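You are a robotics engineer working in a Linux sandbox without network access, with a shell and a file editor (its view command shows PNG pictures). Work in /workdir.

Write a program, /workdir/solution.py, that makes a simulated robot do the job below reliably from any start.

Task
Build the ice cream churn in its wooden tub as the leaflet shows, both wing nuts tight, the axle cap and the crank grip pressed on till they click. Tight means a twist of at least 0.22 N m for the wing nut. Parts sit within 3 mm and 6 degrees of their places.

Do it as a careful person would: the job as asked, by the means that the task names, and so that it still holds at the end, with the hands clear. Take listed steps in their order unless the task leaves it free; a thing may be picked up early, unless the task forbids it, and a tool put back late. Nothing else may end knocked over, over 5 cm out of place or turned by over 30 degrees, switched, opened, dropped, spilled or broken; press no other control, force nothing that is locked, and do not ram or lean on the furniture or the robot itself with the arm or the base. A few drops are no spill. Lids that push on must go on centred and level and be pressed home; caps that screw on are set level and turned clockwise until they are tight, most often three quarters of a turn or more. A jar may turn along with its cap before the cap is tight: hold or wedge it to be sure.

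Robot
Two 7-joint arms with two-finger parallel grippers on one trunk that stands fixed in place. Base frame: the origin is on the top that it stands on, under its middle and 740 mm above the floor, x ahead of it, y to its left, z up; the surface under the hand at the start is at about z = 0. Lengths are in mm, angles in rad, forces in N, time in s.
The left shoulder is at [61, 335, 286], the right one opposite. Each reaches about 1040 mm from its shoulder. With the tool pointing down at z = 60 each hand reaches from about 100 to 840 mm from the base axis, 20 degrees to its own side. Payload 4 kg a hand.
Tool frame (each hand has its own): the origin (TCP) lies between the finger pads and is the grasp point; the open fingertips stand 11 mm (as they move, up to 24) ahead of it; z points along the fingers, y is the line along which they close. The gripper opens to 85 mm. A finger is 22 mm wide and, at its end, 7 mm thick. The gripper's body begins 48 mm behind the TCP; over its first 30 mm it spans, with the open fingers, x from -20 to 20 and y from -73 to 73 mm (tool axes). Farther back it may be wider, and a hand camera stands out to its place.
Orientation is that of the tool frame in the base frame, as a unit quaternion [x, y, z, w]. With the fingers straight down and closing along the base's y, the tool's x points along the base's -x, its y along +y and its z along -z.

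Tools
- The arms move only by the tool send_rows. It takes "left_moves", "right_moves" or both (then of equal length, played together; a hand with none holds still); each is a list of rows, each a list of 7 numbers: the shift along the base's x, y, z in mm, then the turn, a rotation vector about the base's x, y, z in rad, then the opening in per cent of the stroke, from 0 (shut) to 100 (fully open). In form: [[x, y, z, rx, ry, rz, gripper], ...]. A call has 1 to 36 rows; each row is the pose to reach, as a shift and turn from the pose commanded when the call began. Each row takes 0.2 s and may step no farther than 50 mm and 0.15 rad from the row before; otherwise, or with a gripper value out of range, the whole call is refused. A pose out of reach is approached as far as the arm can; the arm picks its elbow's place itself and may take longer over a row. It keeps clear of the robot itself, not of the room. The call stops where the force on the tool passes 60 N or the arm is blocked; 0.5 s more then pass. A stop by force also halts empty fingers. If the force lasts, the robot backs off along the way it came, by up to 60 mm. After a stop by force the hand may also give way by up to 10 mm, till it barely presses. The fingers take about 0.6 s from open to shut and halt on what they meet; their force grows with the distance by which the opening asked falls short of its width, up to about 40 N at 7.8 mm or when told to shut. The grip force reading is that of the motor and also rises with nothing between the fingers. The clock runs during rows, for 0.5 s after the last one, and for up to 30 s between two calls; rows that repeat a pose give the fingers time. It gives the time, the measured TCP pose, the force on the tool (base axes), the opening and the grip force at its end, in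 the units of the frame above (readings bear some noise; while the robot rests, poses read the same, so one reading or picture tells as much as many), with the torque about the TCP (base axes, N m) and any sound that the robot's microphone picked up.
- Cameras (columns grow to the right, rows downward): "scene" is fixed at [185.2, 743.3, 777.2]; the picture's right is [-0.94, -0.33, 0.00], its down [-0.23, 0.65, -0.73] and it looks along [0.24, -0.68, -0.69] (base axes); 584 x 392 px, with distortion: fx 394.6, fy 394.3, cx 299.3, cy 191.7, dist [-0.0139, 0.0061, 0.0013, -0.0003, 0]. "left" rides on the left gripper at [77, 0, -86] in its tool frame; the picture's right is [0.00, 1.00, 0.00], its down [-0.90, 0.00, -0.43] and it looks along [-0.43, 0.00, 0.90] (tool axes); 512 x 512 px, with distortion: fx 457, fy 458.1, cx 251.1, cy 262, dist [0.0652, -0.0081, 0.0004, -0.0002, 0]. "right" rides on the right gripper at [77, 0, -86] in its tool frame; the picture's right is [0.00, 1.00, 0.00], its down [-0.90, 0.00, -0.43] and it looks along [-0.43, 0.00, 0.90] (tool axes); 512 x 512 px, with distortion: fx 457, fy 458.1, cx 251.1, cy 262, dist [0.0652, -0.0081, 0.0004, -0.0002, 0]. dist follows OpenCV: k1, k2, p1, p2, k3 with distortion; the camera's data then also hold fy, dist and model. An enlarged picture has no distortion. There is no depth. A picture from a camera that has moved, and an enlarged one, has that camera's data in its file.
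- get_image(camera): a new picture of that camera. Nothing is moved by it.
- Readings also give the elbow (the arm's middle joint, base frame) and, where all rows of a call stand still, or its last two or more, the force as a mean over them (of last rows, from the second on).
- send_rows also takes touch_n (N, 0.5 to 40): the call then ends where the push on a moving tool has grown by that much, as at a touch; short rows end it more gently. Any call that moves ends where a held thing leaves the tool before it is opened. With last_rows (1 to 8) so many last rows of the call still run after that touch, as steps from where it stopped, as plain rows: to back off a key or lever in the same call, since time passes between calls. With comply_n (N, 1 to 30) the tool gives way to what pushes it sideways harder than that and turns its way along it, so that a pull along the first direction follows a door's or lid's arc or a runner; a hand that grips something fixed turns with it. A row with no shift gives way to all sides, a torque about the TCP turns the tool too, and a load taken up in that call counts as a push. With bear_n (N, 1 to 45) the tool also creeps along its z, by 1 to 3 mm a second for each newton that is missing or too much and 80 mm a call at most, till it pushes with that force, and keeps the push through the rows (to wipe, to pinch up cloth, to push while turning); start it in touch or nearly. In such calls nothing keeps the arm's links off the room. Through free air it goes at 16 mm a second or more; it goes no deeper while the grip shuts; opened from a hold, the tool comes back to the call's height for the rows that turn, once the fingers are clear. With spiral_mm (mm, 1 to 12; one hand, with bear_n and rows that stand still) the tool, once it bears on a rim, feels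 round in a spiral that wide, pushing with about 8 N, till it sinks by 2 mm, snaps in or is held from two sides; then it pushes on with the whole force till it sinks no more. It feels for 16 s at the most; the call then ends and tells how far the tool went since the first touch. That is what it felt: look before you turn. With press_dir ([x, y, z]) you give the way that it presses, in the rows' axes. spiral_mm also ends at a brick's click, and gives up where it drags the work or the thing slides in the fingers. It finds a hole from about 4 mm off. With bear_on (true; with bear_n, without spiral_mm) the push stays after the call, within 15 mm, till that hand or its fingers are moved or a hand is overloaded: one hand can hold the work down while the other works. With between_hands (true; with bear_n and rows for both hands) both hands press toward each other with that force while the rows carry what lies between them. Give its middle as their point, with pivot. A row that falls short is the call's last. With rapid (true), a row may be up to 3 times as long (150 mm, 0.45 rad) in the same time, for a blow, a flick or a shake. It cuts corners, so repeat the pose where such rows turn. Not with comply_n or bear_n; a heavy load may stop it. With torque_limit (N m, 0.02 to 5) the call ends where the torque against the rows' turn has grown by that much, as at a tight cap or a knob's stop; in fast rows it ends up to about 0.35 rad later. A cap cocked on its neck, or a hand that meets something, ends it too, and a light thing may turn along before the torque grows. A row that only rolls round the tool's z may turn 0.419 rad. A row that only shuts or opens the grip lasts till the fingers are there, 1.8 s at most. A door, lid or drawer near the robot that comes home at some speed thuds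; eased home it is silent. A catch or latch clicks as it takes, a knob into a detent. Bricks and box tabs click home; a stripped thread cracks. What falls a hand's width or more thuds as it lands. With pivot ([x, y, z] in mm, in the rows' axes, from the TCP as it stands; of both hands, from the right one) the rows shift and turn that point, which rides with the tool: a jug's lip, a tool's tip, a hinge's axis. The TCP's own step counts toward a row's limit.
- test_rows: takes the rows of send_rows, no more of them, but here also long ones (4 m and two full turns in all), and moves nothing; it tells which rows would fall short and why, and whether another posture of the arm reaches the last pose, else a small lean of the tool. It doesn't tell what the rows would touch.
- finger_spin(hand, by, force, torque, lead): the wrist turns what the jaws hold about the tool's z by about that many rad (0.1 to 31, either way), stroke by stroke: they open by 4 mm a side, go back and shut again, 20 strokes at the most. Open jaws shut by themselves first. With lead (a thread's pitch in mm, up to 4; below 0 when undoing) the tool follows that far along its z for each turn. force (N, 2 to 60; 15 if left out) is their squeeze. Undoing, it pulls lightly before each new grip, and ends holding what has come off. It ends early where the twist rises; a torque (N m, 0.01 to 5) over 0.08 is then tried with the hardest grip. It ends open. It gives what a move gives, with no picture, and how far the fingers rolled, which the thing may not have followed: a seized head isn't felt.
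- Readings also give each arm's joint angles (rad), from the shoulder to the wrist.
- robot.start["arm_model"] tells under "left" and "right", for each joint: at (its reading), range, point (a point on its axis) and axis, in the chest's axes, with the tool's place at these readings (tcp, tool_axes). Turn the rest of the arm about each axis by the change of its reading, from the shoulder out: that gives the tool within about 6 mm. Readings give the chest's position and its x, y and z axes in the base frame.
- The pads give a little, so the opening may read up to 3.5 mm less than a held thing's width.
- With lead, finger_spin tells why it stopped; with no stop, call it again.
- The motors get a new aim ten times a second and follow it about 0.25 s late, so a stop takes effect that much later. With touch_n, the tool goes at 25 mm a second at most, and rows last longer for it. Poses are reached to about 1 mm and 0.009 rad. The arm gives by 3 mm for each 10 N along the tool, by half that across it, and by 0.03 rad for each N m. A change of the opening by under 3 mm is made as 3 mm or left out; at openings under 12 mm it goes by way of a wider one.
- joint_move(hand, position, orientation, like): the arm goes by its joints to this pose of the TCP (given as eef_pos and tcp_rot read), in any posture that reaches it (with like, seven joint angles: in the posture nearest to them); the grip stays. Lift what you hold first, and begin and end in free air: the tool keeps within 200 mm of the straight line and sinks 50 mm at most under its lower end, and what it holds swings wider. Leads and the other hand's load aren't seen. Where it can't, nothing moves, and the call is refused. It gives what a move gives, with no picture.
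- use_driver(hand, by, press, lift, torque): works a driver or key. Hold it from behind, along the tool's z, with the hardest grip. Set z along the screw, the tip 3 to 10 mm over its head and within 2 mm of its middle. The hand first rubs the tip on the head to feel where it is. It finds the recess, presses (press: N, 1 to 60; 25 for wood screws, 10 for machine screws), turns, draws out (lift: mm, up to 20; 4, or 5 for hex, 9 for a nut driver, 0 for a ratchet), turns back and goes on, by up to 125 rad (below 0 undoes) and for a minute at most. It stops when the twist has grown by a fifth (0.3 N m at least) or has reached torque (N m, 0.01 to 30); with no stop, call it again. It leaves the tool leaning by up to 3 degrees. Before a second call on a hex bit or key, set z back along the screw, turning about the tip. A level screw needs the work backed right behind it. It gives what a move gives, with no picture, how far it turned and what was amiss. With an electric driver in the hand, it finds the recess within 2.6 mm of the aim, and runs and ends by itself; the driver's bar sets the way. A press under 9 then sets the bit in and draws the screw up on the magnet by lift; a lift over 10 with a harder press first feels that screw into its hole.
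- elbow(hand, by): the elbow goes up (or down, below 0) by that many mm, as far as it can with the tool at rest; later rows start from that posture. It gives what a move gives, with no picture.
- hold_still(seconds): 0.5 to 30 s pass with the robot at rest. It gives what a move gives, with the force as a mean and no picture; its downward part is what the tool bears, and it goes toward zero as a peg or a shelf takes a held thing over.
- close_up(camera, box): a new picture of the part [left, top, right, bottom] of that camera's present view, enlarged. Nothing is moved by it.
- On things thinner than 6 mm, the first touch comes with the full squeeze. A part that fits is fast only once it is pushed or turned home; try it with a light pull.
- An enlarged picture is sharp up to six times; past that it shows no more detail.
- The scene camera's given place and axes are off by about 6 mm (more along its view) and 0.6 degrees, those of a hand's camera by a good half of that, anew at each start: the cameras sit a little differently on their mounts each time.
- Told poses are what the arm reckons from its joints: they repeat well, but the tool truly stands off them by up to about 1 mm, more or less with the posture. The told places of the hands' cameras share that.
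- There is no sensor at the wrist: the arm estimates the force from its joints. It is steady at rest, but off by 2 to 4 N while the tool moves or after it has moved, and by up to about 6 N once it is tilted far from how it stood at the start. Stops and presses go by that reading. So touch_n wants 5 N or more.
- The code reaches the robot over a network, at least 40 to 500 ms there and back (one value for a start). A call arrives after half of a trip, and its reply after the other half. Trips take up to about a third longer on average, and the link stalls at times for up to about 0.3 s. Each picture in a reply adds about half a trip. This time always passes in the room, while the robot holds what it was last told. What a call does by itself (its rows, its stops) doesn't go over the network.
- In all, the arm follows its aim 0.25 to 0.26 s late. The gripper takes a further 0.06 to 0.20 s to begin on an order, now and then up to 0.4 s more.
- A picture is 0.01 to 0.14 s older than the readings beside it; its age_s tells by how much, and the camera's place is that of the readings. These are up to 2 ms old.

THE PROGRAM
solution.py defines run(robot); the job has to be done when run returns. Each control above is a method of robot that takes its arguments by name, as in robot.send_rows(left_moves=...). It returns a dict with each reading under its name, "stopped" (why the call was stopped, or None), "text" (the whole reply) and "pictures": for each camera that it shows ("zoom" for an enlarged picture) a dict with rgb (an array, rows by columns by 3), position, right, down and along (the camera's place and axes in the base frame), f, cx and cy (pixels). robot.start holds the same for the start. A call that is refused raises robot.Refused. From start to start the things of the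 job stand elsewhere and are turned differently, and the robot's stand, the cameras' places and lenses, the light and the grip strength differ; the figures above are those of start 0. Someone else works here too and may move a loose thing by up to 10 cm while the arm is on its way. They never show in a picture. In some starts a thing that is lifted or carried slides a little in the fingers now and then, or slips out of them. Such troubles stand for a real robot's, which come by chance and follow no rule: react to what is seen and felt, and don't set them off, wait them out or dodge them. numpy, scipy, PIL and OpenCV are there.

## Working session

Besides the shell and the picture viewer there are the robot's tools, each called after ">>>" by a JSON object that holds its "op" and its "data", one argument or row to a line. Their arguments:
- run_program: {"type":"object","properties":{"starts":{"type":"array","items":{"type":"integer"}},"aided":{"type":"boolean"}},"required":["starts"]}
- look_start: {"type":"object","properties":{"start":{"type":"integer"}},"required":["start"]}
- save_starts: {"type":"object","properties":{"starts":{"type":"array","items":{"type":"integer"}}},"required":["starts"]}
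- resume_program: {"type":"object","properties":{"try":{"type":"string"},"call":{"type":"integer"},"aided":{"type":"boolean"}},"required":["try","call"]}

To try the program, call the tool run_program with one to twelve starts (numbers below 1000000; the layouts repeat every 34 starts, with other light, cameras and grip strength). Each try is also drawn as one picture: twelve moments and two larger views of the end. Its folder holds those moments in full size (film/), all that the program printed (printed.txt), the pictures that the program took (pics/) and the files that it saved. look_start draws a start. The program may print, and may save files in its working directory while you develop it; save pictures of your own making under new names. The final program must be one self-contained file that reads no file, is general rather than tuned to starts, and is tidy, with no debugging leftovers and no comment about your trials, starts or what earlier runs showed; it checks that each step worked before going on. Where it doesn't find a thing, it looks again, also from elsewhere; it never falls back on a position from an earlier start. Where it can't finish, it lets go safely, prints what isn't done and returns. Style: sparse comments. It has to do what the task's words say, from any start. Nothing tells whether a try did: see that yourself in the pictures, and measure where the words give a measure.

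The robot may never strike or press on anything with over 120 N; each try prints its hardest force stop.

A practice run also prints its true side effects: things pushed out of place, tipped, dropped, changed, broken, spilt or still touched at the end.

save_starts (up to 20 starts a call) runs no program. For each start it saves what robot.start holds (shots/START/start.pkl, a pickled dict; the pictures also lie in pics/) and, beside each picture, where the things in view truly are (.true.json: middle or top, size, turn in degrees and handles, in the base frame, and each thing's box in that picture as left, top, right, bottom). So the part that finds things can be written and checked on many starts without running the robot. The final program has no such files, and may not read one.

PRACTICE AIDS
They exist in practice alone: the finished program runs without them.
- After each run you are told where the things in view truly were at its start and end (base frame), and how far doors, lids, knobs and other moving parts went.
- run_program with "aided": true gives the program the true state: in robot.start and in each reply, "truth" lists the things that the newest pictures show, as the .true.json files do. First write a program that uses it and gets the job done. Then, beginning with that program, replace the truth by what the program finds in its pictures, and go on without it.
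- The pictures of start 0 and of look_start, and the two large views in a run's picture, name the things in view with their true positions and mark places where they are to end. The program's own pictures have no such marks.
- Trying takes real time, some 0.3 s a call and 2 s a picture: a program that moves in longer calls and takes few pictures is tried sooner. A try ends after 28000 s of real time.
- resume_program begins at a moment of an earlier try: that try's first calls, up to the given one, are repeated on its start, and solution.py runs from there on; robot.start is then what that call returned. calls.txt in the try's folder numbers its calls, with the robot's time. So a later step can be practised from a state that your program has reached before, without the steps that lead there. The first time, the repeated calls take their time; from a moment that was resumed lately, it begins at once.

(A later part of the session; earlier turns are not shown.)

>>> {"op": "run_program", "data": {
  "starts": [204,205,206,207,208,209,210,211,212,213,214,215]
}}

```text
start 204: the program ran to its end; ended at 1521 s after 912 calls; force stops 0; side effects: none; picture: runs/063_start204/film.png
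truly, at the start (base frame, mm): freezer block middle [344.0, 179.0, 66.0], turned -44.0 degrees; freezer block middle [521.0, 70.0, 66.0], turned 139.0 degrees; cream can middle [574.0, 232.0, 64.0], turned 108.0 degrees; churn paddle middle [353.0, -324.0, 86.0], turned 41.0 degrees; clear churn cover middle [497.0, 381.0, 11.0], turned -126.0 degrees; churn bridge middle [397.0, -189.0, 26.0], turned -164.0 degrees; brass bush middle [310.0, 238.0, 9.0], turned 68.0 degrees; small gear middle [160.0, 89.0, 5.0], turned -150.0 degrees; large gear middle [124.0, -125.0, 11.0], turned 83.0 degrees; crank arm middle [670.0, -255.0, 15.0], turned -89.0 degrees; wing nut middle [412.0, 230.0, 9.0], turned -136.0 degrees; wing nut middle [551.0, -16.0, 9.0], turned 139.0 degrees; axle cap middle [165.0, -213.0, 8.0], turned -150.0 degrees; wooden crank grip middle [259.0, -310.0, 12.0], turned -33.0 degrees; churn tub middle [345.0, 0.0, 90.0], turned -90.0 degrees
truly, at the end (base frame, mm): freezer block middle [411.0, 1.0, 78.0], turned -90.0 degrees; freezer block middle [278.0, -1.0, 78.0], turned 90.0 degrees; cream can middle [345.0, 0.0, 76.0], turned 109.0 degrees; churn paddle middle [346.0, 0.0, 102.0], turned 91.0 degrees; clear churn cover middle [346.0, 1.0, 145.0], turned 132.0 degrees; churn bridge middle [346.0, 1.0, 185.0], turned -90.0 degrees; brass bush middle [346.0, 1.0, 169.0], turned 22.0 degrees; small gear middle [346.0, 1.0, 183.0], turned 89.0 degrees; large gear middle [346.0, -48.0, 189.0], turned -89.0 degrees; crank arm middle [345.0, -76.0, 206.0], turned -91.0 degrees; wing nut middle [345.0, -112.0, 179.0], turned -157.0 degrees; wing nut middle [344.0, 112.0, 179.0], turned -136.0 degrees; axle cap middle [346.0, -48.0, 209.0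], turned -149.0 degrees; wooden crank grip middle [345.0, -111.0, 219.0], turned 154.0 degrees
Trouble: the crank grip needs another grasp.
Trouble: the crank grip left the fingers.
Trouble: the crank grip left the fingers.
Trouble: the fingers missed the crank grip.
The churn is built.

start 205: the program ran to its end; ended at 1295 s after 792 calls; force stops 0; side effects: none; picture: runs/063_start205/film.png
truly, at the start (base frame, mm): freezer block middle [497.0, 102.0, 66.0], turned -147.0 degrees; freezer block middle [106.0, 197.0, 66.0], turned -13.0 degrees; cream can middle [354.0, 242.0, 64.0], turned -103.0 degrees; churn paddle middle [285.0, -223.0, 86.0], turned 173.0 degrees; clear churn cover middle [401.0, 417.0, 11.0], turned 107.0 degrees; churn bridge middle [494.0, -296.0, 26.0], turned 152.0 degrees; small gear middle [514.0, 357.0, 5.0], turned 49.0 degrees; large gear middle [142.0, -174.0, 11.0], turned 107.0 degrees; crank arm middle [494.0, -100.0, 15.0], turned 72.0 degrees; wing nut middle [485.0, 210.0, 9.0], turned -108.0 degrees; wing nut middle [162.0, -274.0, 9.0], turned 29.0 degrees; axle cap middle [403.0, -160.0, 8.0], turned 110.0 degrees; wooden crank grip middle [225.0, -326.0, 12.0], turned -64.0 degrees; churn tub middle [345.0, 0.0, 90.0], turned -90.0 degrees; leaflet middle [704.0, 84.0, 133.0], turned -78.0 degrees
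truly, at the end (base frame, mm): freezer block middle [412.0, 0.0, 78.0], turned -91.0 degrees; freezer block middle [280.0, 2.0, 78.0], turned -90.0 degrees; cream can middle [345.0, 1.0, 76.0], turned 169.0 degrees; churn paddle middle [346.0, 0.0, 102.0], turned 89.0 degrees; clear churn cover middle [346.0, 0.0, 145.0], turned 30.0 degrees; churn bridge middle [346.0, 0.0, 185.0], turned -90.0 degrees; brass bush middle [346.0, 0.0, 169.0], turned 58.0 degrees; small gear middle [345.0, 0.0, 183.0], turned -89.0 degrees; large gear middle [346.0, -49.0, 189.0], turned -90.0 degrees; crank arm middle [345.0, -76.0, 206.0], turned -92.0 degrees; wing nut middle [345.0, -112.0, 179.0], turned -69.0 degrees; wing nut middle [346.0, 112.0, 179.0], turned 42.0 degrees; axle cap middle [346.0, -49.0, 209.0], turned -171.0 degrees; wooden crank grip middle [344.0, -112.0, 219.0], turned -125.0 degrees
The churn is built.

start 206: the program ran to its end; ended at 1617 s after 869 calls; force stops 0; side effects: none; picture: runs/063_start206/film.png
truly, at the start (base frame, mm): freezer block middle [237.0, 223.0, 66.0], turned -135.0 degrees; freezer block middle [538.0, 265.0, 66.0], turned 172.0 degrees; cream can middle [488.0, 144.0, 64.0], turned 0.0 degrees; churn paddle middle [288.0, -155.0, 86.0], turned -67.0 degrees; clear churn cover middle [219.0, 359.0, 11.0], turned 178.0 degrees; churn bridge middle [511.0, -290.0, 26.0], turned -88.0 degrees; brass bush middle [354.0, 273.0, 9.0], turned 154.0 degrees; small gear middle [328.0, 372.0, 5.0], turned -15.0 degrees; large gear middle [133.0, -241.0, 11.0], turned -98.0 degrees; crank arm middle [403.0, -248.0, 15.0], turned -89.0 degrees; wing nut middle [413.0, 287.0, 9.0], turned -54.0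 degrees; wing nut middle [100.0, 195.0, 9.0], turned -142.0 degrees; axle cap middle [53.0, -94.0, 8.0], turned -99.0 degrees; wooden crank grip middle [301.0, -300.0, 12.0], turned 72.0 degrees; churn tub middle [295.0, 50.0, 90.0], turned -90.0 degrees; leaflet middle [697.0, 66.0, 133.0], turned -90.0 degrees
truly, at the end (base frame, mm): freezer block middle [230.0, 50.0, 78.0], turned -90.0 degrees; freezer block middle [361.0, 49.0, 78.0], turned 90.0 degrees; cream can middle [294.0, 49.0, 76.0], turned -32.0 degrees; churn paddle middle [295.0, 49.0, 102.0], turned -87.0 degrees; clear churn cover middle [295.0, 50.0, 145.0], turned 173.0 degrees; churn bridge middle [295.0, 51.0, 185.0], turned -90.0 degrees; brass bush middle [295.0, 50.0, 169.0], turned 112.0 degrees; small gear middle [295.0, 49.0, 183.0], turned 180.0 degrees; large gear middle [295.0, 1.0, 189.0], turned 1.0 degrees; crank arm middle [295.0, -26.0, 206.0], turned -91.0 degrees; wing nut middle [295.0, -62.0, 179.0], turned -56.0 degrees; wing nut middle [295.0, 162.0, 179.0], turned -39.0 degrees; axle cap middle [295.0, 2.0, 209.0], turned -71.0 degrees; wooden crank grip middle [294.0, -61.0, 219.0], turned -170.0 degrees
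Trouble: the cover is not where it was.
Trouble: the small gear is not where it was.
The churn is built.

start 207: the program ran to its end; ended at 1873 s after 904 calls; force stops 0; side effects: none; picture: runs/063_start207/film.png
truly, at the start (base frame, mm): freezer block middle [315.0, 423.0, 66.0], turned 112.0 degrees; freezer block middle [505.0, 265.0, 66.0], turned -130.0 degrees; cream can middle [312.0, 213.0, 64.0], turned 9.0 degrees; clear churn cover middle [522.0, 91.0, 11.0], turned 65.0 degrees; churn bridge middle [534.0, -292.0, 26.0], turned -90.0 degrees; brass bush middle [305.0, 347.0, 9.0], turned 82.0 degrees; small gear middle [389.0, 403.0, 5.0], turned -5.0 degrees; large gear middle [322.0, -195.0, 11.0], turned -64.0 degrees; crank arm middle [376.0, -307.0, 15.0], turned -68.0 degrees; wing nut middle [419.0, 209.0, 9.0], turned -134.0 degrees; wing nut middle [348.0, -422.0, 9.0], turned -163.0 degrees; axle cap middle [266.0, -338.0, 8.0], turned 119.0 degrees; wooden crank grip middle [153.0, 46.0, 12.0], turned -61.0 degrees; churn tub middle [345.0, 0.0, 90.0], turned -90.0 degrees; leaflet middle [710.0, 30.0, 133.0], turned -89.0 degrees
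truly, at the end (base frame, mm): freezer block middle [280.0, 1.0, 78.0], turned 89.0 degrees; freezer block middle [412.0, 0.0, 78.0], turned -90.0 degrees; cream can middle [345.0, 0.0, 76.0], turned -36.0 degrees; churn paddle middle [345.0, 0.0, 102.0], turned 94.0 degrees; clear churn cover middle [345.0, 1.0, 145.0], turned 52.0 degrees; churn bridge middle [344.0, 0.0, 185.0], turned -90.0 degrees; brass bush middle [345.0, 1.0, 169.0], turned -47.0 degrees; small gear middle [345.0, 1.0, 183.0], turned -93.0 degrees; large gear middle [344.0, -48.0, 189.0], turned 90.0 degrees; crank arm middle [343.0, -76.0, 206.0], turned -92.0 degrees; wing nut middle [344.0, -112.0, 179.0], turned -69.0 degrees; wing nut middle [345.0, 112.0, 179.0], turned -48.0 degrees; axle cap middle [344.0, -48.0, 209.0], turned 101.0 degrees; wooden crank grip middle [342.0, -111.0, 219.0], turned 156.0 degrees
Trouble: the wing nut left the fingers.
Trouble: the wing nut left the fingers.
Trouble: the wing nut flipped between the fingers.
The churn is built.

start 208: the program ran to its end; ended at 1946 s after 1016 calls; force stops 0; side effects: none; picture: runs/063_start208/film.png
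truly, at the start (base frame, mm): freezer block middle [578.0, 302.0, 66.0], turned -114.0 degrees; freezer block middle [486.0, 0.0, 66.0], turned 87.0 degrees; cream can middle [287.0, 358.0, 64.0], turned -77.0 degrees; churn paddle middle [111.0, -148.0, 86.0], turned -89.0 degrees; clear churn cover middle [413.0, 521.0, 11.0], turned -5.0 degrees; churn bridge middle [564.0, 74.0, 26.0], turned 91.0 degrees; brass bush middle [360.0, 269.0, 9.0], turned 85.0 degrees; small gear middle [694.0, 388.0, 5.0], turned -54.0 degrees; large gear middle [393.0, -200.0, 11.0], turned 19.0 degrees; crank arm middle [502.0, -218.0, 15.0], turned -61.0 degrees; wing nut middle [448.0, 283.0, 9.0], turned 177.0 degrees; wing nut middle [494.0, -74.0, 9.0], turned -117.0 degrees; axle cap middle [89.0, 25.0, 8.0], turned 126.0 degrees; wooden crank grip middle [273.0, -155.0, 12.0], turned -179.0 degrees; churn tub middle [345.0, 100.0, 90.0], turned -90.0 degrees; leaflet middle [711.0, 37.0, 133.0], turned -87.0 degrees
truly, at the end (base frame, mm): freezer block middle [412.0, 101.0, 78.0], turned 90.0 degrees; freezer block middle [280.0, 101.0, 78.0], turned 91.0 degrees; cream can middle [345.0, 99.0, 76.0], turned -46.0 degrees; churn paddle middle [346.0, 100.0, 102.0], turned -89.0 degrees; clear churn cover middle [346.0, 100.0, 145.0], turned -127.0 degrees; churn bridge middle [345.0, 100.0, 185.0], turned -90.0 degrees; brass bush middle [346.0, 100.0, 169.0], turned 112.0 degrees; small gear middle [346.0, 100.0, 183.0], turned -180.0 degrees; large gear middle [345.0, 51.0, 189.0], turned -179.0 degrees; crank arm middle [345.0, 24.0, 206.0], turned -91.0 degrees; wing nut middle [345.0, -12.0, 179.0], turned -155.0 degrees; wing nut middle [345.0, 212.0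, 179.0], turned -125.0 degrees; axle cap middle [345.0, 52.0, 209.0], turned -119.0 degrees; wooden crank grip middle [344.0, -12.0, 219.0], turned 97.0 degrees
Trouble: the freezer block left the fingers.
Trouble: the small gear does not go home.
Trouble: the small gear does not go home.
Trouble: the crank left the fingers.
Trouble: the crank grip is not where it was.
The churn is built.

start 209: the program ran to its end; ended at 2097 s after 1125 calls; force stops 0; side effects: none; picture: runs/063_start209/film.png
truly, at the start (base frame, mm): freezer block middle [764.0, -225.0, 66.0], turned -178.0 degrees; freezer block middle [564.0, -219.0, 66.0], turned -25.0 degrees; cream can middle [792.0, -67.0, 64.0], turned 174.0 degrees; churn paddle middle [354.0, -15.0, 86.0], turned -175.0 degrees; clear churn cover middle [950.0, 63.0, 11.0], turned -130.0 degrees; churn bridge middle [242.0, -236.0, 26.0], turned -175.0 degrees; brass bush middle [681.0, -167.0, 9.0], turned -169.0 degrees; small gear middle [741.0, 44.0, 5.0], turned 50.0 degrees; large gear middle [237.0, 52.0, 11.0], turned -147.0 degrees; crank arm middle [240.0, 248.0, 15.0], turned 117.0 degrees; wing nut middle [693.0, -227.0, 9.0], turned 88.0 degrees; wing nut middle [227.0, -135.0, 9.0], turned -104.0 degrees; axle cap middle [353.0, 66.0, 8.0], turned -121.0 degrees; wooden crank grip middle [133.0, -12.0, 12.0], turned -100.0 degrees; leaflet middle [578.0, -384.0, 133.0], turned 179.0 degrees; churn tub middle [550.0, 5.0, 90.0], turned -180.0 degrees
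truly, at the end (base frame, mm): freezer block middle [551.0, -61.0, 78.0], turned 180.0 degrees; freezer block middle [550.0, 72.0, 78.0], turned 0.0 degrees; cream can middle [551.0, 5.0, 76.0], turned -126.0 degrees; churn paddle middle [552.0, 4.0, 102.0], turned 180.0 degrees; clear churn cover middle [552.0, 5.0, 145.0], turned -83.0 degrees; churn bridge middle [551.0, 6.0, 185.0], turned 180.0 degrees; small gear middle [552.0, 4.0, 183.0], turned 86.0 degrees; large gear middle [502.0, 6.0, 189.0], turned 1.0 degrees; crank arm middle [475.0, 6.0, 207.0], turned 179.0 degrees; wing nut middle [662.0, 5.0, 179.0], turned -127.0 degrees; wing nut middle [438.0, 5.0, 179.0], turned 47.0 degrees; axle cap middle [502.0, 6.0, 209.0], turned -52.0 degrees; wooden crank grip middle [439.0, 6.0, 219.0], turned -179.0 degrees
Trouble: the freezer block left the fingers.
Trouble: there is no place for the freezer block.
Trouble: the crank grip left the fingers.
Trouble: the crank grip left the fingers.
The churn is built.

start 210: the program ran to its end; ended at 3015 s after 1417 calls; force stops 0; side effects: none; picture: runs/063_start210/film.png
truly, at the start (base frame, mm): freezer block middle [105.0, 149.0, 66.0], turned -179.0 degrees; freezer block middle [161.0, 219.0, 66.0], turned 80.0 degrees; cream can middle [214.0, -44.0, 64.0], turned -56.0 degrees; churn paddle middle [511.0, -97.0, 86.0], turned 5.0 degrees; clear churn cover middle [81.0, -120.0, 11.0], turned -54.0 degrees; churn bridge middle [672.0, -337.0, 26.0], turned -68.0 degrees; brass bush middle [319.0, 107.0, 9.0], turned -148.0 degrees; small gear middle [194.0, -266.0, 5.0], turned 165.0 degrees; large gear middle [574.0, -475.0, 11.0], turned -14.0 degrees; crank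 arm middle [328.0, -477.0, 15.0], turned -140.0 degrees; wing nut middle [157.0, 93.0, 9.0], turned 102.0 degrees; wing nut middle [493.0, -308.0, 9.0], turned -48.0 degrees; axle cap middle [315.0, -585.0, 8.0], turned 90.0 degrees; wooden crank grip middle [491.0, -400.0, 12.0], turned -31.0 degrees; leaflet middle [548.0, 123.0, 133.0], turned -43.0 degrees; churn tub middle [350.0, -216.0, 90.0], turned -45.0 degrees
truly, at the end (base frame, mm): freezer block middle [396.0, -173.0, 78.0], turned -47.0 degrees; freezer block middle [298.0, -264.0, 78.0], turned 133.0 degrees; cream can middle [348.0, -219.0, 76.0], turned -47.0 degrees; churn paddle middle [349.0, -218.0, 102.0], turned -51.0 degrees; clear churn cover middle [348.0, -218.0, 145.0], turned -67.0 degrees; churn bridge middle [348.0, -218.0, 185.0], turned -47.0 degrees; small gear middle [348.0, -218.0, 183.0], turned 130.0 degrees; large gear middle [381.0, -254.0, 189.0], turned -135.0 degrees; crank arm middle [400.0, -275.0, 206.0], turned -48.0 degrees; wing nut middle [424.0, -301.0, 179.0], turned 78.0 degrees; wing nut middle [272.0, -136.0, 179.0], turned 112.0 degrees; axle cap middle [381.0, -254.0, 209.0], turned 174.0 degrees; wooden crank grip middle [424.0, -301.0, 219.0], turned -167.0 degrees
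Trouble: the freezer block left the fingers.
Trouble: the freezer block is not where it was.
Trouble: the freezer block left the fingers.
Trouble: the bridge left the fingers.
Trouble: it is not clear how the bridge sits in the fingers.
Trouble: the bridge does not go in.
Trouble: the bridge does not go home.
Trouble: the wing nut left the fingers.
Trouble: the wing nut flipped between the fingers.
Trouble: the bush left the fingers.
Trouble: the large gear left the fingers.
Trouble: the large gear left the fingers.
Trouble: the crank grip is not where it was.
Trouble: it is not clear how the crank grip sits in the fingers.
Trouble: it is not clear how the crank grip sits in the fingers.
Trouble: it is not clear how the crank grip sits in the fingers.
The churn is built.

start 211: the program ran to its end; ended at 1496 s after 855 calls; force stops 0; side effects: none; picture: runs/063_start211/film.png
truly, at the start (base frame, mm): freezer block middle [572.0, 161.0, 66.0], turned 84.0 degrees; freezer block middle [413.0, 258.0, 66.0], turned -3.0 degrees; cream can middle [131.0, 131.0, 64.0], turned 46.0 degrees; churn paddle middle [497.0, -224.0, 86.0], turned 5.0 degrees; clear churn cover middle [393.0, 444.0, 11.0], turned -170.0 degrees; churn bridge middle [404.0, -396.0, 26.0], turned -10.0 degrees; brass bush middle [623.0, 340.0, 9.0], turned -86.0 degrees; small gear middle [186.0, 299.0, 5.0], turned 163.0 degrees; large gear middle [149.0, -81.0, 11.0], turned -83.0 degrees; crank arm middle [197.0, -366.0, 15.0], turned 80.0 degrees; wing nut middle [488.0, -76.0, 9.0], turned 35.0 degrees; wooden crank grip middle [204.0, 17.0, 12.0], turned 128.0 degrees; churn tub middle [345.0, 0.0, 90.0], turned -90.0 degrees; leaflet middle [718.0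, -44.0, 133.0], turned -94.0 degrees
truly, at the end (base frame, mm): freezer block middle [280.0, 0.0, 78.0], turned 90.0 degrees; freezer block middle [413.0, 0.0, 78.0], turned -90.0 degrees; cream can middle [346.0, 0.0, 76.0], turned 46.0 degrees; churn paddle middle [347.0, -1.0, 102.0], turned -91.0 degrees; clear churn cover middle [347.0, 0.0, 145.0], turned 143.0 degrees; churn bridge middle [347.0, 1.0, 185.0], turned -90.0 degrees; brass bush middle [347.0, 0.0, 169.0], turned -113.0 degrees; small gear middle [347.0, 0.0, 183.0], turned 178.0 degrees; large gear middle [346.0, -48.0, 189.0], turned 90.0 degrees; crank arm middle [345.0, -76.0, 206.0], turned -92.0 degrees; wing nut middle [346.0, 112.0, 179.0], turned 41.0 degrees; wing nut middle [345.0, -112.0, 179.0], turned -170.0 degrees; axle cap middle [346.0, -48.0, 209.0], turned 53.0 degrees; wooden crank grip middle [344.0, -111.0, 219.0], turned 85.0 degrees
Trouble: the bridge is not where it was.
The churn is built.

start 212: the program ran to its end; ended at 1410 s after 832 calls; force stops 0; side effects: none; picture: runs/063_start212/film.png
truly, at the start (base frame, mm): freezer block middle [735.0, -161.0, 66.0], turned 90.0 degrees; freezer block middle [947.0, -267.0, 66.0], turned 39.0 degrees; cream can middle [580.0, -180.0, 64.0], turned 14.0 degrees; churn paddle middle [277.0, 169.0, 86.0], turned 111.0 degrees; clear churn cover middle [797.0, -49.0, 11.0], turned -98.0 degrees; churn bridge middle [192.0, -163.0, 26.0], turned 122.0 degrees; brass bush middle [716.0, 51.0, 9.0], turned 135.0 degrees; small gear middle [793.0, -221.0, 5.0], turned 51.0 degrees; large gear middle [358.0, -10.0, 11.0], turned -41.0 degrees; crank arm middle [452.0, -224.0, 15.0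], turned 4.0 degrees; wing nut middle [465.0, 179.0, 9.0], turned 105.0 degrees; wing nut middle [437.0, -160.0, 9.0], turned -108.0 degrees; axle cap middle [484.0, -126.0, 8.0], turned -91.0 degrees; wooden crank grip middle [323.0, -97.0, 12.0], turned 125.0 degrees; leaflet middle [509.0, -394.0, 133.0], turned -177.0 degrees; churn tub middle [550.0, 5.0, 90.0], turned -180.0 degrees
truly, at the end (base frame, mm): freezer block middle [550.0, -61.0, 78.0], turned 180.0 degrees; freezer block middle [551.0, 72.0, 78.0], turned 180.0 degrees; cream can middle [550.0, 5.0, 76.0], turned 14.0 degrees; churn paddle middle [551.0, 4.0, 102.0], turned -1.0 degrees; clear churn cover middle [551.0, 5.0, 145.0], turned -52.0 degrees; churn bridge middle [550.0, 5.0, 185.0], turned -180.0 degrees; brass bush middle [551.0, 4.0, 169.0], turned 68.0 degrees; small gear middle [551.0, 5.0, 183.0], turned -1.0 degrees; large gear middle [501.0, 5.0, 189.0], turned 92.0 degrees; crank arm middle [473.0, 6.0, 206.0], turned 179.0 degrees; wing nut middle [438.0, 5.0, 179.0], turned 32.0 degrees; wing nut middle [662.0, 5.0, 179.0], turned 63.0 degrees; axle cap middle [501.0, 5.0, 209.0], turned -31.0 degrees; wooden crank grip middle [438.0, 6.0, 219.0], turned 22.0 degrees
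The churn is built.

start 213: the program ran to its end; ended at 1805 s after 858 calls; force stops 0; side effects: none; picture: runs/063_start213/film.png
truly, at the start (base frame, mm): freezer block middle [326.0, 130.0, 66.0], turned 58.0 degrees; freezer block middle [413.0, 260.0, 66.0], turned -86.0 degrees; cream can middle [434.0, 106.0, 64.0], turned -127.0 degrees; churn paddle middle [153.0, -107.0, 86.0], turned -49.0 degrees; clear churn cover middle [661.0, 193.0, 11.0], turned -114.0 degrees; churn bridge middle [424.0, -490.0, 26.0], turned 82.0 degrees; brass bush middle [544.0, -54.0, 9.0], turned -143.0 degrees; small gear middle [224.0, 264.0, 5.0], turned -143.0 degrees; large gear middle [331.0, -320.0, 11.0], turned -6.0 degrees; crank arm middle [493.0, -177.0, 15.0], turned -104.0 degrees; wing nut middle [512.0, 247.0, 9.0], turned -143.0 degrees; wing nut middle [352.0, -444.0, 9.0], turned 21.0 degrees; axle cap middle [279.0, 73.0, 8.0], turned 147.0 degrees; wooden crank grip middle [182.0, -376.0, 12.0], turned 36.0 degrees; churn tub middle [345.0, -100.0, 90.0], turned -90.0 degrees; leaflet middle [712.0, -135.0, 133.0], turned -89.0 degrees
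truly, at the end (base frame, mm): freezer block middle [280.0, -100.0, 78.0], turned 90.0 degrees; freezer block middle [412.0, -101.0, 78.0], turned -90.0 degrees; cream can middle [346.0, -100.0, 76.0], turned -131.0 degrees; churn paddle middle [346.0, -100.0, 102.0], turned -94.0 degrees; clear churn cover middle [346.0, -99.0, 145.0], turned -113.0 degrees; churn bridge middle [346.0, -100.0, 185.0], turned -90.0 degrees; small gear middle [346.0, -100.0, 183.0], turned 89.0 degrees; large gear middle [346.0, -149.0, 189.0], turned -178.0 degrees; crank arm middle [346.0, -177.0, 206.0], turned -90.0 degrees; wing nut middle [345.0, -212.0, 179.0], turned -164.0 degrees; wing nut middle [345.0, 12.0, 179.0], turned 124.0 degrees; axle cap middle [346.0, -149.0, 209.0], turned 77.0 degrees; wooden crank grip middle [346.0, -212.0, 219.0], turned 33.0 degrees
Trouble: the cover left the fingers.
Trouble: the crank is not where it should be.
The churn is built.

start 214: the program ran to its end; ended at 2698 s after 1224 calls; force stops 0; side effects: ic grip on the floor; picture: runs/063_start214/film.png
truly, at the start (base frame, mm): freezer block middle [82.0, 200.0, 66.0], turned 83.0 degrees; freezer block middle [622.0, 342.0, 66.0], turned -105.0 degrees; cream can middle [304.0, 228.0, 64.0], turned 3.0 degrees; churn paddle middle [164.0, -260.0, 86.0], turned -168.0 degrees; clear churn cover middle [472.0, 386.0, 11.0], turned -179.0 degrees; churn bridge middle [566.0, -343.0, 26.0], turned -91.0 degrees; brass bush middle [318.0, 326.0, 9.0], turned -174.0 degrees; small gear middle [557.0, 167.0, 5.0], turned 121.0 degrees; large gear middle [476.0, -188.0, 11.0], turned 91.0 degrees; crank arm middle [284.0, -349.0, 15.0], turned -22.0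 degrees; wing nut middle [444.0, 266.0, 9.0], turned -149.0 degrees; wing nut middle [318.0, -176.0, 9.0], turned -12.0 degrees; axle cap middle [445.0, -297.0, 8.0], turned 103.0 degrees; wooden crank grip middle [504.0, 2.0, 12.0], turned 158.0 degrees; churn tub middle [345.0, 0.0, 90.0], turned -90.0 degrees; leaflet middle [710.0, 37.0, 133.0], turned -92.0 degrees
truly, at the end (base frame, mm): freezer block middle [280.0, 1.0, 78.0], turned 90.0 degrees; freezer block middle [412.0, 1.0, 78.0], turned -90.0 degrees; cream can middle [345.0, 1.0, 76.0], turned 18.0 degrees; churn paddle middle [345.0, 1.0, 102.0], turned 150.0 degrees; clear churn cover middle [345.0, 1.0, 145.0], turned 125.0 degrees; churn bridge middle [346.0, 1.0, 185.0], turned -90.0 degrees; small gear middle [345.0, 1.0, 183.0], turned 150.0 degrees; large gear middle [345.0, -47.0, 189.0], turned 90.0 degrees; crank arm middle [346.0, -19.0, 206.0], turned 89.0 degrees; wing nut middle [344.0, -111.0, 179.0], turned -65.0 degrees; wing nut middle [346.0, 113.0, 179.0], turned 26.0 degrees; axle cap middle [445.0, -297.0, 8.0], turned 103.0 degrees
Trouble: the freezer block left the fingers.
Trouble: it is not clear how the small gear sits in the fingers.
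Trouble: the small gear left the fingers.
Trouble: the crank grip left the fingers.
Trouble: there is no clear way.
Trouble: not found: crank grip.
Trouble: not found: crank grip.
Trouble: not found: crank grip.
Trouble: the crank grip could not be built in.
Not done: the crank grip, the axle cap, turning the crank outward.

start 215: the program ran to its end; ended at 1666 s after 847 calls; force stops 0; side effects: none; picture: runs/063_start215/film.png
truly, at the start (base frame, mm): freezer block middle [467.0, 135.0, 66.0], turned -108.0 degrees; freezer block middle [466.0, 250.0, 66.0], turned 130.0 degrees; cream can middle [336.0, 262.0, 64.0], turned -64.0 degrees; churn paddle middle [321.0, -170.0, 86.0], turned -76.0 degrees; clear churn cover middle [310.0, 425.0, 11.0], turned -141.0 degrees; churn bridge middle [427.0, -128.0, 26.0], turned -92.0 degrees; brass bush middle [143.0, 326.0, 9.0], turned 16.0 degrees; small gear middle [97.0, 28.0, 5.0], turned 47.0 degrees; large gear middle [549.0, -210.0, 11.0], turned 9.0 degrees; crank arm middle [513.0, -42.0, 15.0], turned -80.0 degrees; wing nut middle [91.0, -83.0, 9.0], turned -73.0 degrees; axle cap middle [254.0, -373.0, 8.0], turned -148.0 degrees; wooden crank grip middle [298.0, -296.0, 12.0], turned 148.0 degrees; churn tub middle [295.0, 50.0, 90.0], turned -90.0 degrees; leaflet middle [699.0, 50.0, 133.0], turned -90.0 degrees
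truly, at the end (base frame, mm): freezer block middle [228.0, 51.0, 78.0], turned -89.0 degrees; freezer block middle [361.0, 53.0, 78.0], turned 90.0 degrees; cream can middle [295.0, 53.0, 76.0], turned -99.0 degrees; churn paddle middle [296.0, 53.0, 102.0], turned -86.0 degrees; clear churn cover middle [295.0, 53.0, 145.0], turned 158.0 degrees; churn bridge middle [294.0, 53.0, 185.0], turned -90.0 degrees; brass bush middle [295.0, 53.0, 169.0], turned 38.0 degrees; small gear middle [296.0, 53.0, 183.0], turned -2.0 degrees; large gear middle [295.0, 4.0, 189.0], turned -89.0 degrees; crank arm middle [294.0, -23.0, 206.0], turned -91.0 degrees; wing nut middle [295.0, -60.0, 179.0], turned 126.0 degrees; axle cap middle [294.0, 4.0, 209.0], turned -163.0 degrees; wooden crank grip middle [294.0, -59.0, 219.0], turned -167.0 degrees
The churn is built.
```

```bash
cd /workdir && ls runs/063_start214 && cat runs/063_start214/printed.txt && cmp solution.py /tmp/plain_062.py && echo same && tail -5 runs/063_start214/calls.txt
```

```text
calls.txt
film
film.png
pics
printed.txt
solution.py
Trouble: the freezer block left the fingers.
Trouble: it is not clear how the small gear sits in the fingers.
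Trouble: the small gear left the fingers.
Trouble: the crank grip left the fingers.
Trouble: there is no clear way.
Trouble: not found: crank grip.
Trouble: not found: crank grip.
Trouble: not found: crank grip.
Trouble: the crank grip could not be built in.
Not done: the crank grip, the axle cap, turning the crank outward.
same
1216 2690.0 s send_rows
1217 2691.3 s send_rows
1218 2693.3 s send_rows
1219 2695.9 s joint_move
1220 2698.4 s joint_move
```

View /workdir/runs/063_start214/film.png

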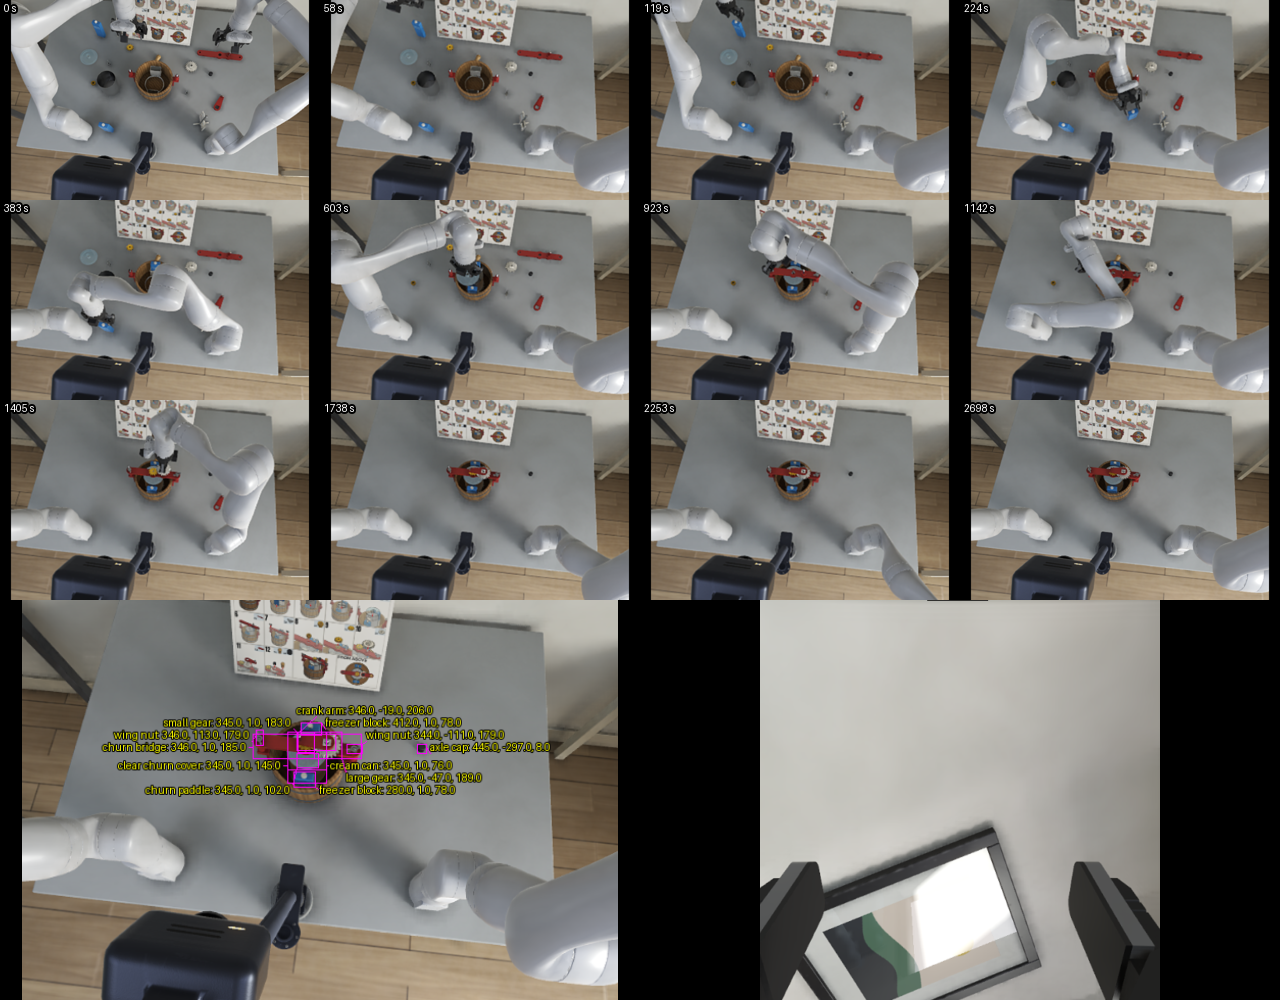

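```bash
cd /workdir && ls runs/063_start214/pics | wc -l; awk '$2>1440 && $2<1760' runs/063_start214/calls.txt | awk '{printf "%s:%s:%s ", $1,$2,$4} END {print ""}'; cat dev/picof.py; cat dev/m.py
```

```text
818
715:1444.0:joint_move 716:1444.3:close_up 717:1446.0:send_rows 718:1446.3:close_up 719:1449.0:send_rows 720:1450.2:send_rows 721:1452.1:send_rows 722:1452.4:close_up 723:1455.6:joint_move 724:1457.0:joint_move 725:1458.5:joint_move 726:1460.0:joint_move 727:1462.1:joint_move 728:1465.2:joint_move 729:1465.5:close_up 730:1466.8:get_image 731:1467.3:close_up 732:1469.1:send_rows 733:1469.3:close_up 734:1471.9:send_rows 735:1473.9:send_rows 736:1476.3:send_rows 737:1477.5:send_rows 738:1478.4:send_rows 739:1479.6:send_rows 740:1481.0:send_rows 741:1481.2:close_up 742:1483.4:send_rows 743:1486.7:joint_move 744:1488.1:send_rows 745:1488.4:get_image 746:1491.4:joint_move 747:1491.7:get_image 748:1494.4:joint_move 749:1494.7:get_image 750:1498.0:send_rows 751:1500.2:joint_move 752:1502.5:joint_move 753:1504.9:joint_move 754:1507.2:joint_move 755:1507.5:close_up 756:1509.4:send_rows 757:1509.7:close_up 758:1512.5:send_rows 759:1513.6:send_rows 760:1515.1:send_rows 761:1516.6:send_rows 762:1518.1:send_rows 763:1519.2:send_rows 764:1521.2:send_rows 765:1521.5:close_up 766:1525.1:joint_move 767:1529.8:joint_move 768:1533.4:joint_move 769:1535.1:send_rows 770:1536.5:send_rows 771:1538.4:send_rows 772:1544.6:joint_move 773:1546.1:send_rows 774:1546.4:get_image 775:1552.8:joint_move 776:1553.1:get_image 777:1555.8:joint_move 778:1558.2:joint_move 779:1561.5:joint_move 780:1564.5:joint_move 781:1564.8:get_image 782:1567.8:joint_move 783:1568.1:get_image 784:1570.8:joint_move 785:1571.1:get_image 786:1574.4:joint_move 787:1574.7:close_up 788:1577.7:joint_move 789:1577.9:close_up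 790:1582.4:joint_move 791:1582.7:close_up 792:1595.3:joint_move 793:1595.5:get_image 794:1598.1:joint_move 795:1598.4:get_image 796:1599.3:close_up 797:1602.7:joint_move 798:1603.0:get_image 799:1606.4:joint_move 800:1606.6:get_image 801:1607.5:close_up 802:1608.2:close_up 803:1613.7:joint_move 804:1614.0:get_image 805:1614.9:close_up 806:1615.6:close_up 807:1620.5:joint_move 808:1622.2:joint_move 809:1625.1:joint_move 810:1626.8:joint_move 811:1628.9:joint_move 812:1631.0:joint_move 813:1633.1:joint_move 814:1635.1:joint_move 815:1637.4:joint_move 816:1637.7:close_up 817:1641.3:joint_move 818:1641.6:close_up 819:1644.9:joint_move 820:1645.2:close_up 821:1677.0:joint_move 822:1678.8:joint_move 823:1680.8:joint_move 824:1683.1:joint_move 825:1686.2:joint_move 826:1688.0:joint_move 827:1690.8:joint_move 828:1693.1:joint_move 829:1695.8:joint_move 830:1698.7:joint_move 831:1703.2:joint_move 832:1705.1:joint_move 833:1707.6:joint_move 834:1709.7:joint_move 835:1712.3:joint_move 836:1713.9:joint_move 837:1738.4:joint_move 838:1740.0:joint_move 839:1742.5:joint_move 840:1747.5:joint_move 841:1751.8:joint_move 842:1754.0:joint_move 843:1756.1:joint_move 844:1758.1:joint_move 845:1759.7:joint_move 
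import glob,sys
def picmap(t):
    calls=[l.split() for l in open(f'/workdir/runs/{t}/calls.txt')]
    cs=[int(c[0]) for c in calls if len(c)>=4 and c[3] in('get_image','close_up')]
    fs=sorted(int(f.split('/')[-1].split('_')[0]) for f in glob.glob(f'/workdir/runs/{t}/pics/*.png'))[3:]
    return dict(zip(cs,fs)),len(cs),len(fs)
if __name__=='__main__':
    m,a,b=picmap(sys.argv[1]); print(a,b,{k:v for k,v in m.items() if int(sys.argv[2])<=k<=int(sys.argv[3])})
import sys,glob,cv2; sys.path.insert(0,'dev')
from u import mont
t=sys.argv[1]; n=int(sys.argv[2]); size=int(sys.argv[3]); ims=[]
for a in sys.argv[4:]:
    f=(glob.glob(f'runs/{t}/dbg{int(a[1:]):03d}_*.jpg') if a[0]=='d' else glob.glob(f'runs/{t}/pics/{int(a):03d}_*.png'))[0]
    im=cv2.resize(cv2.imread(f),(size,size),interpolation=cv2.INTER_AREA); cv2.putText(im,a,(3,14),0,0.5,(255,255,0),1); ims.append(im[...,::-1])
mont(ims,n,'/tmp/m.png')
```

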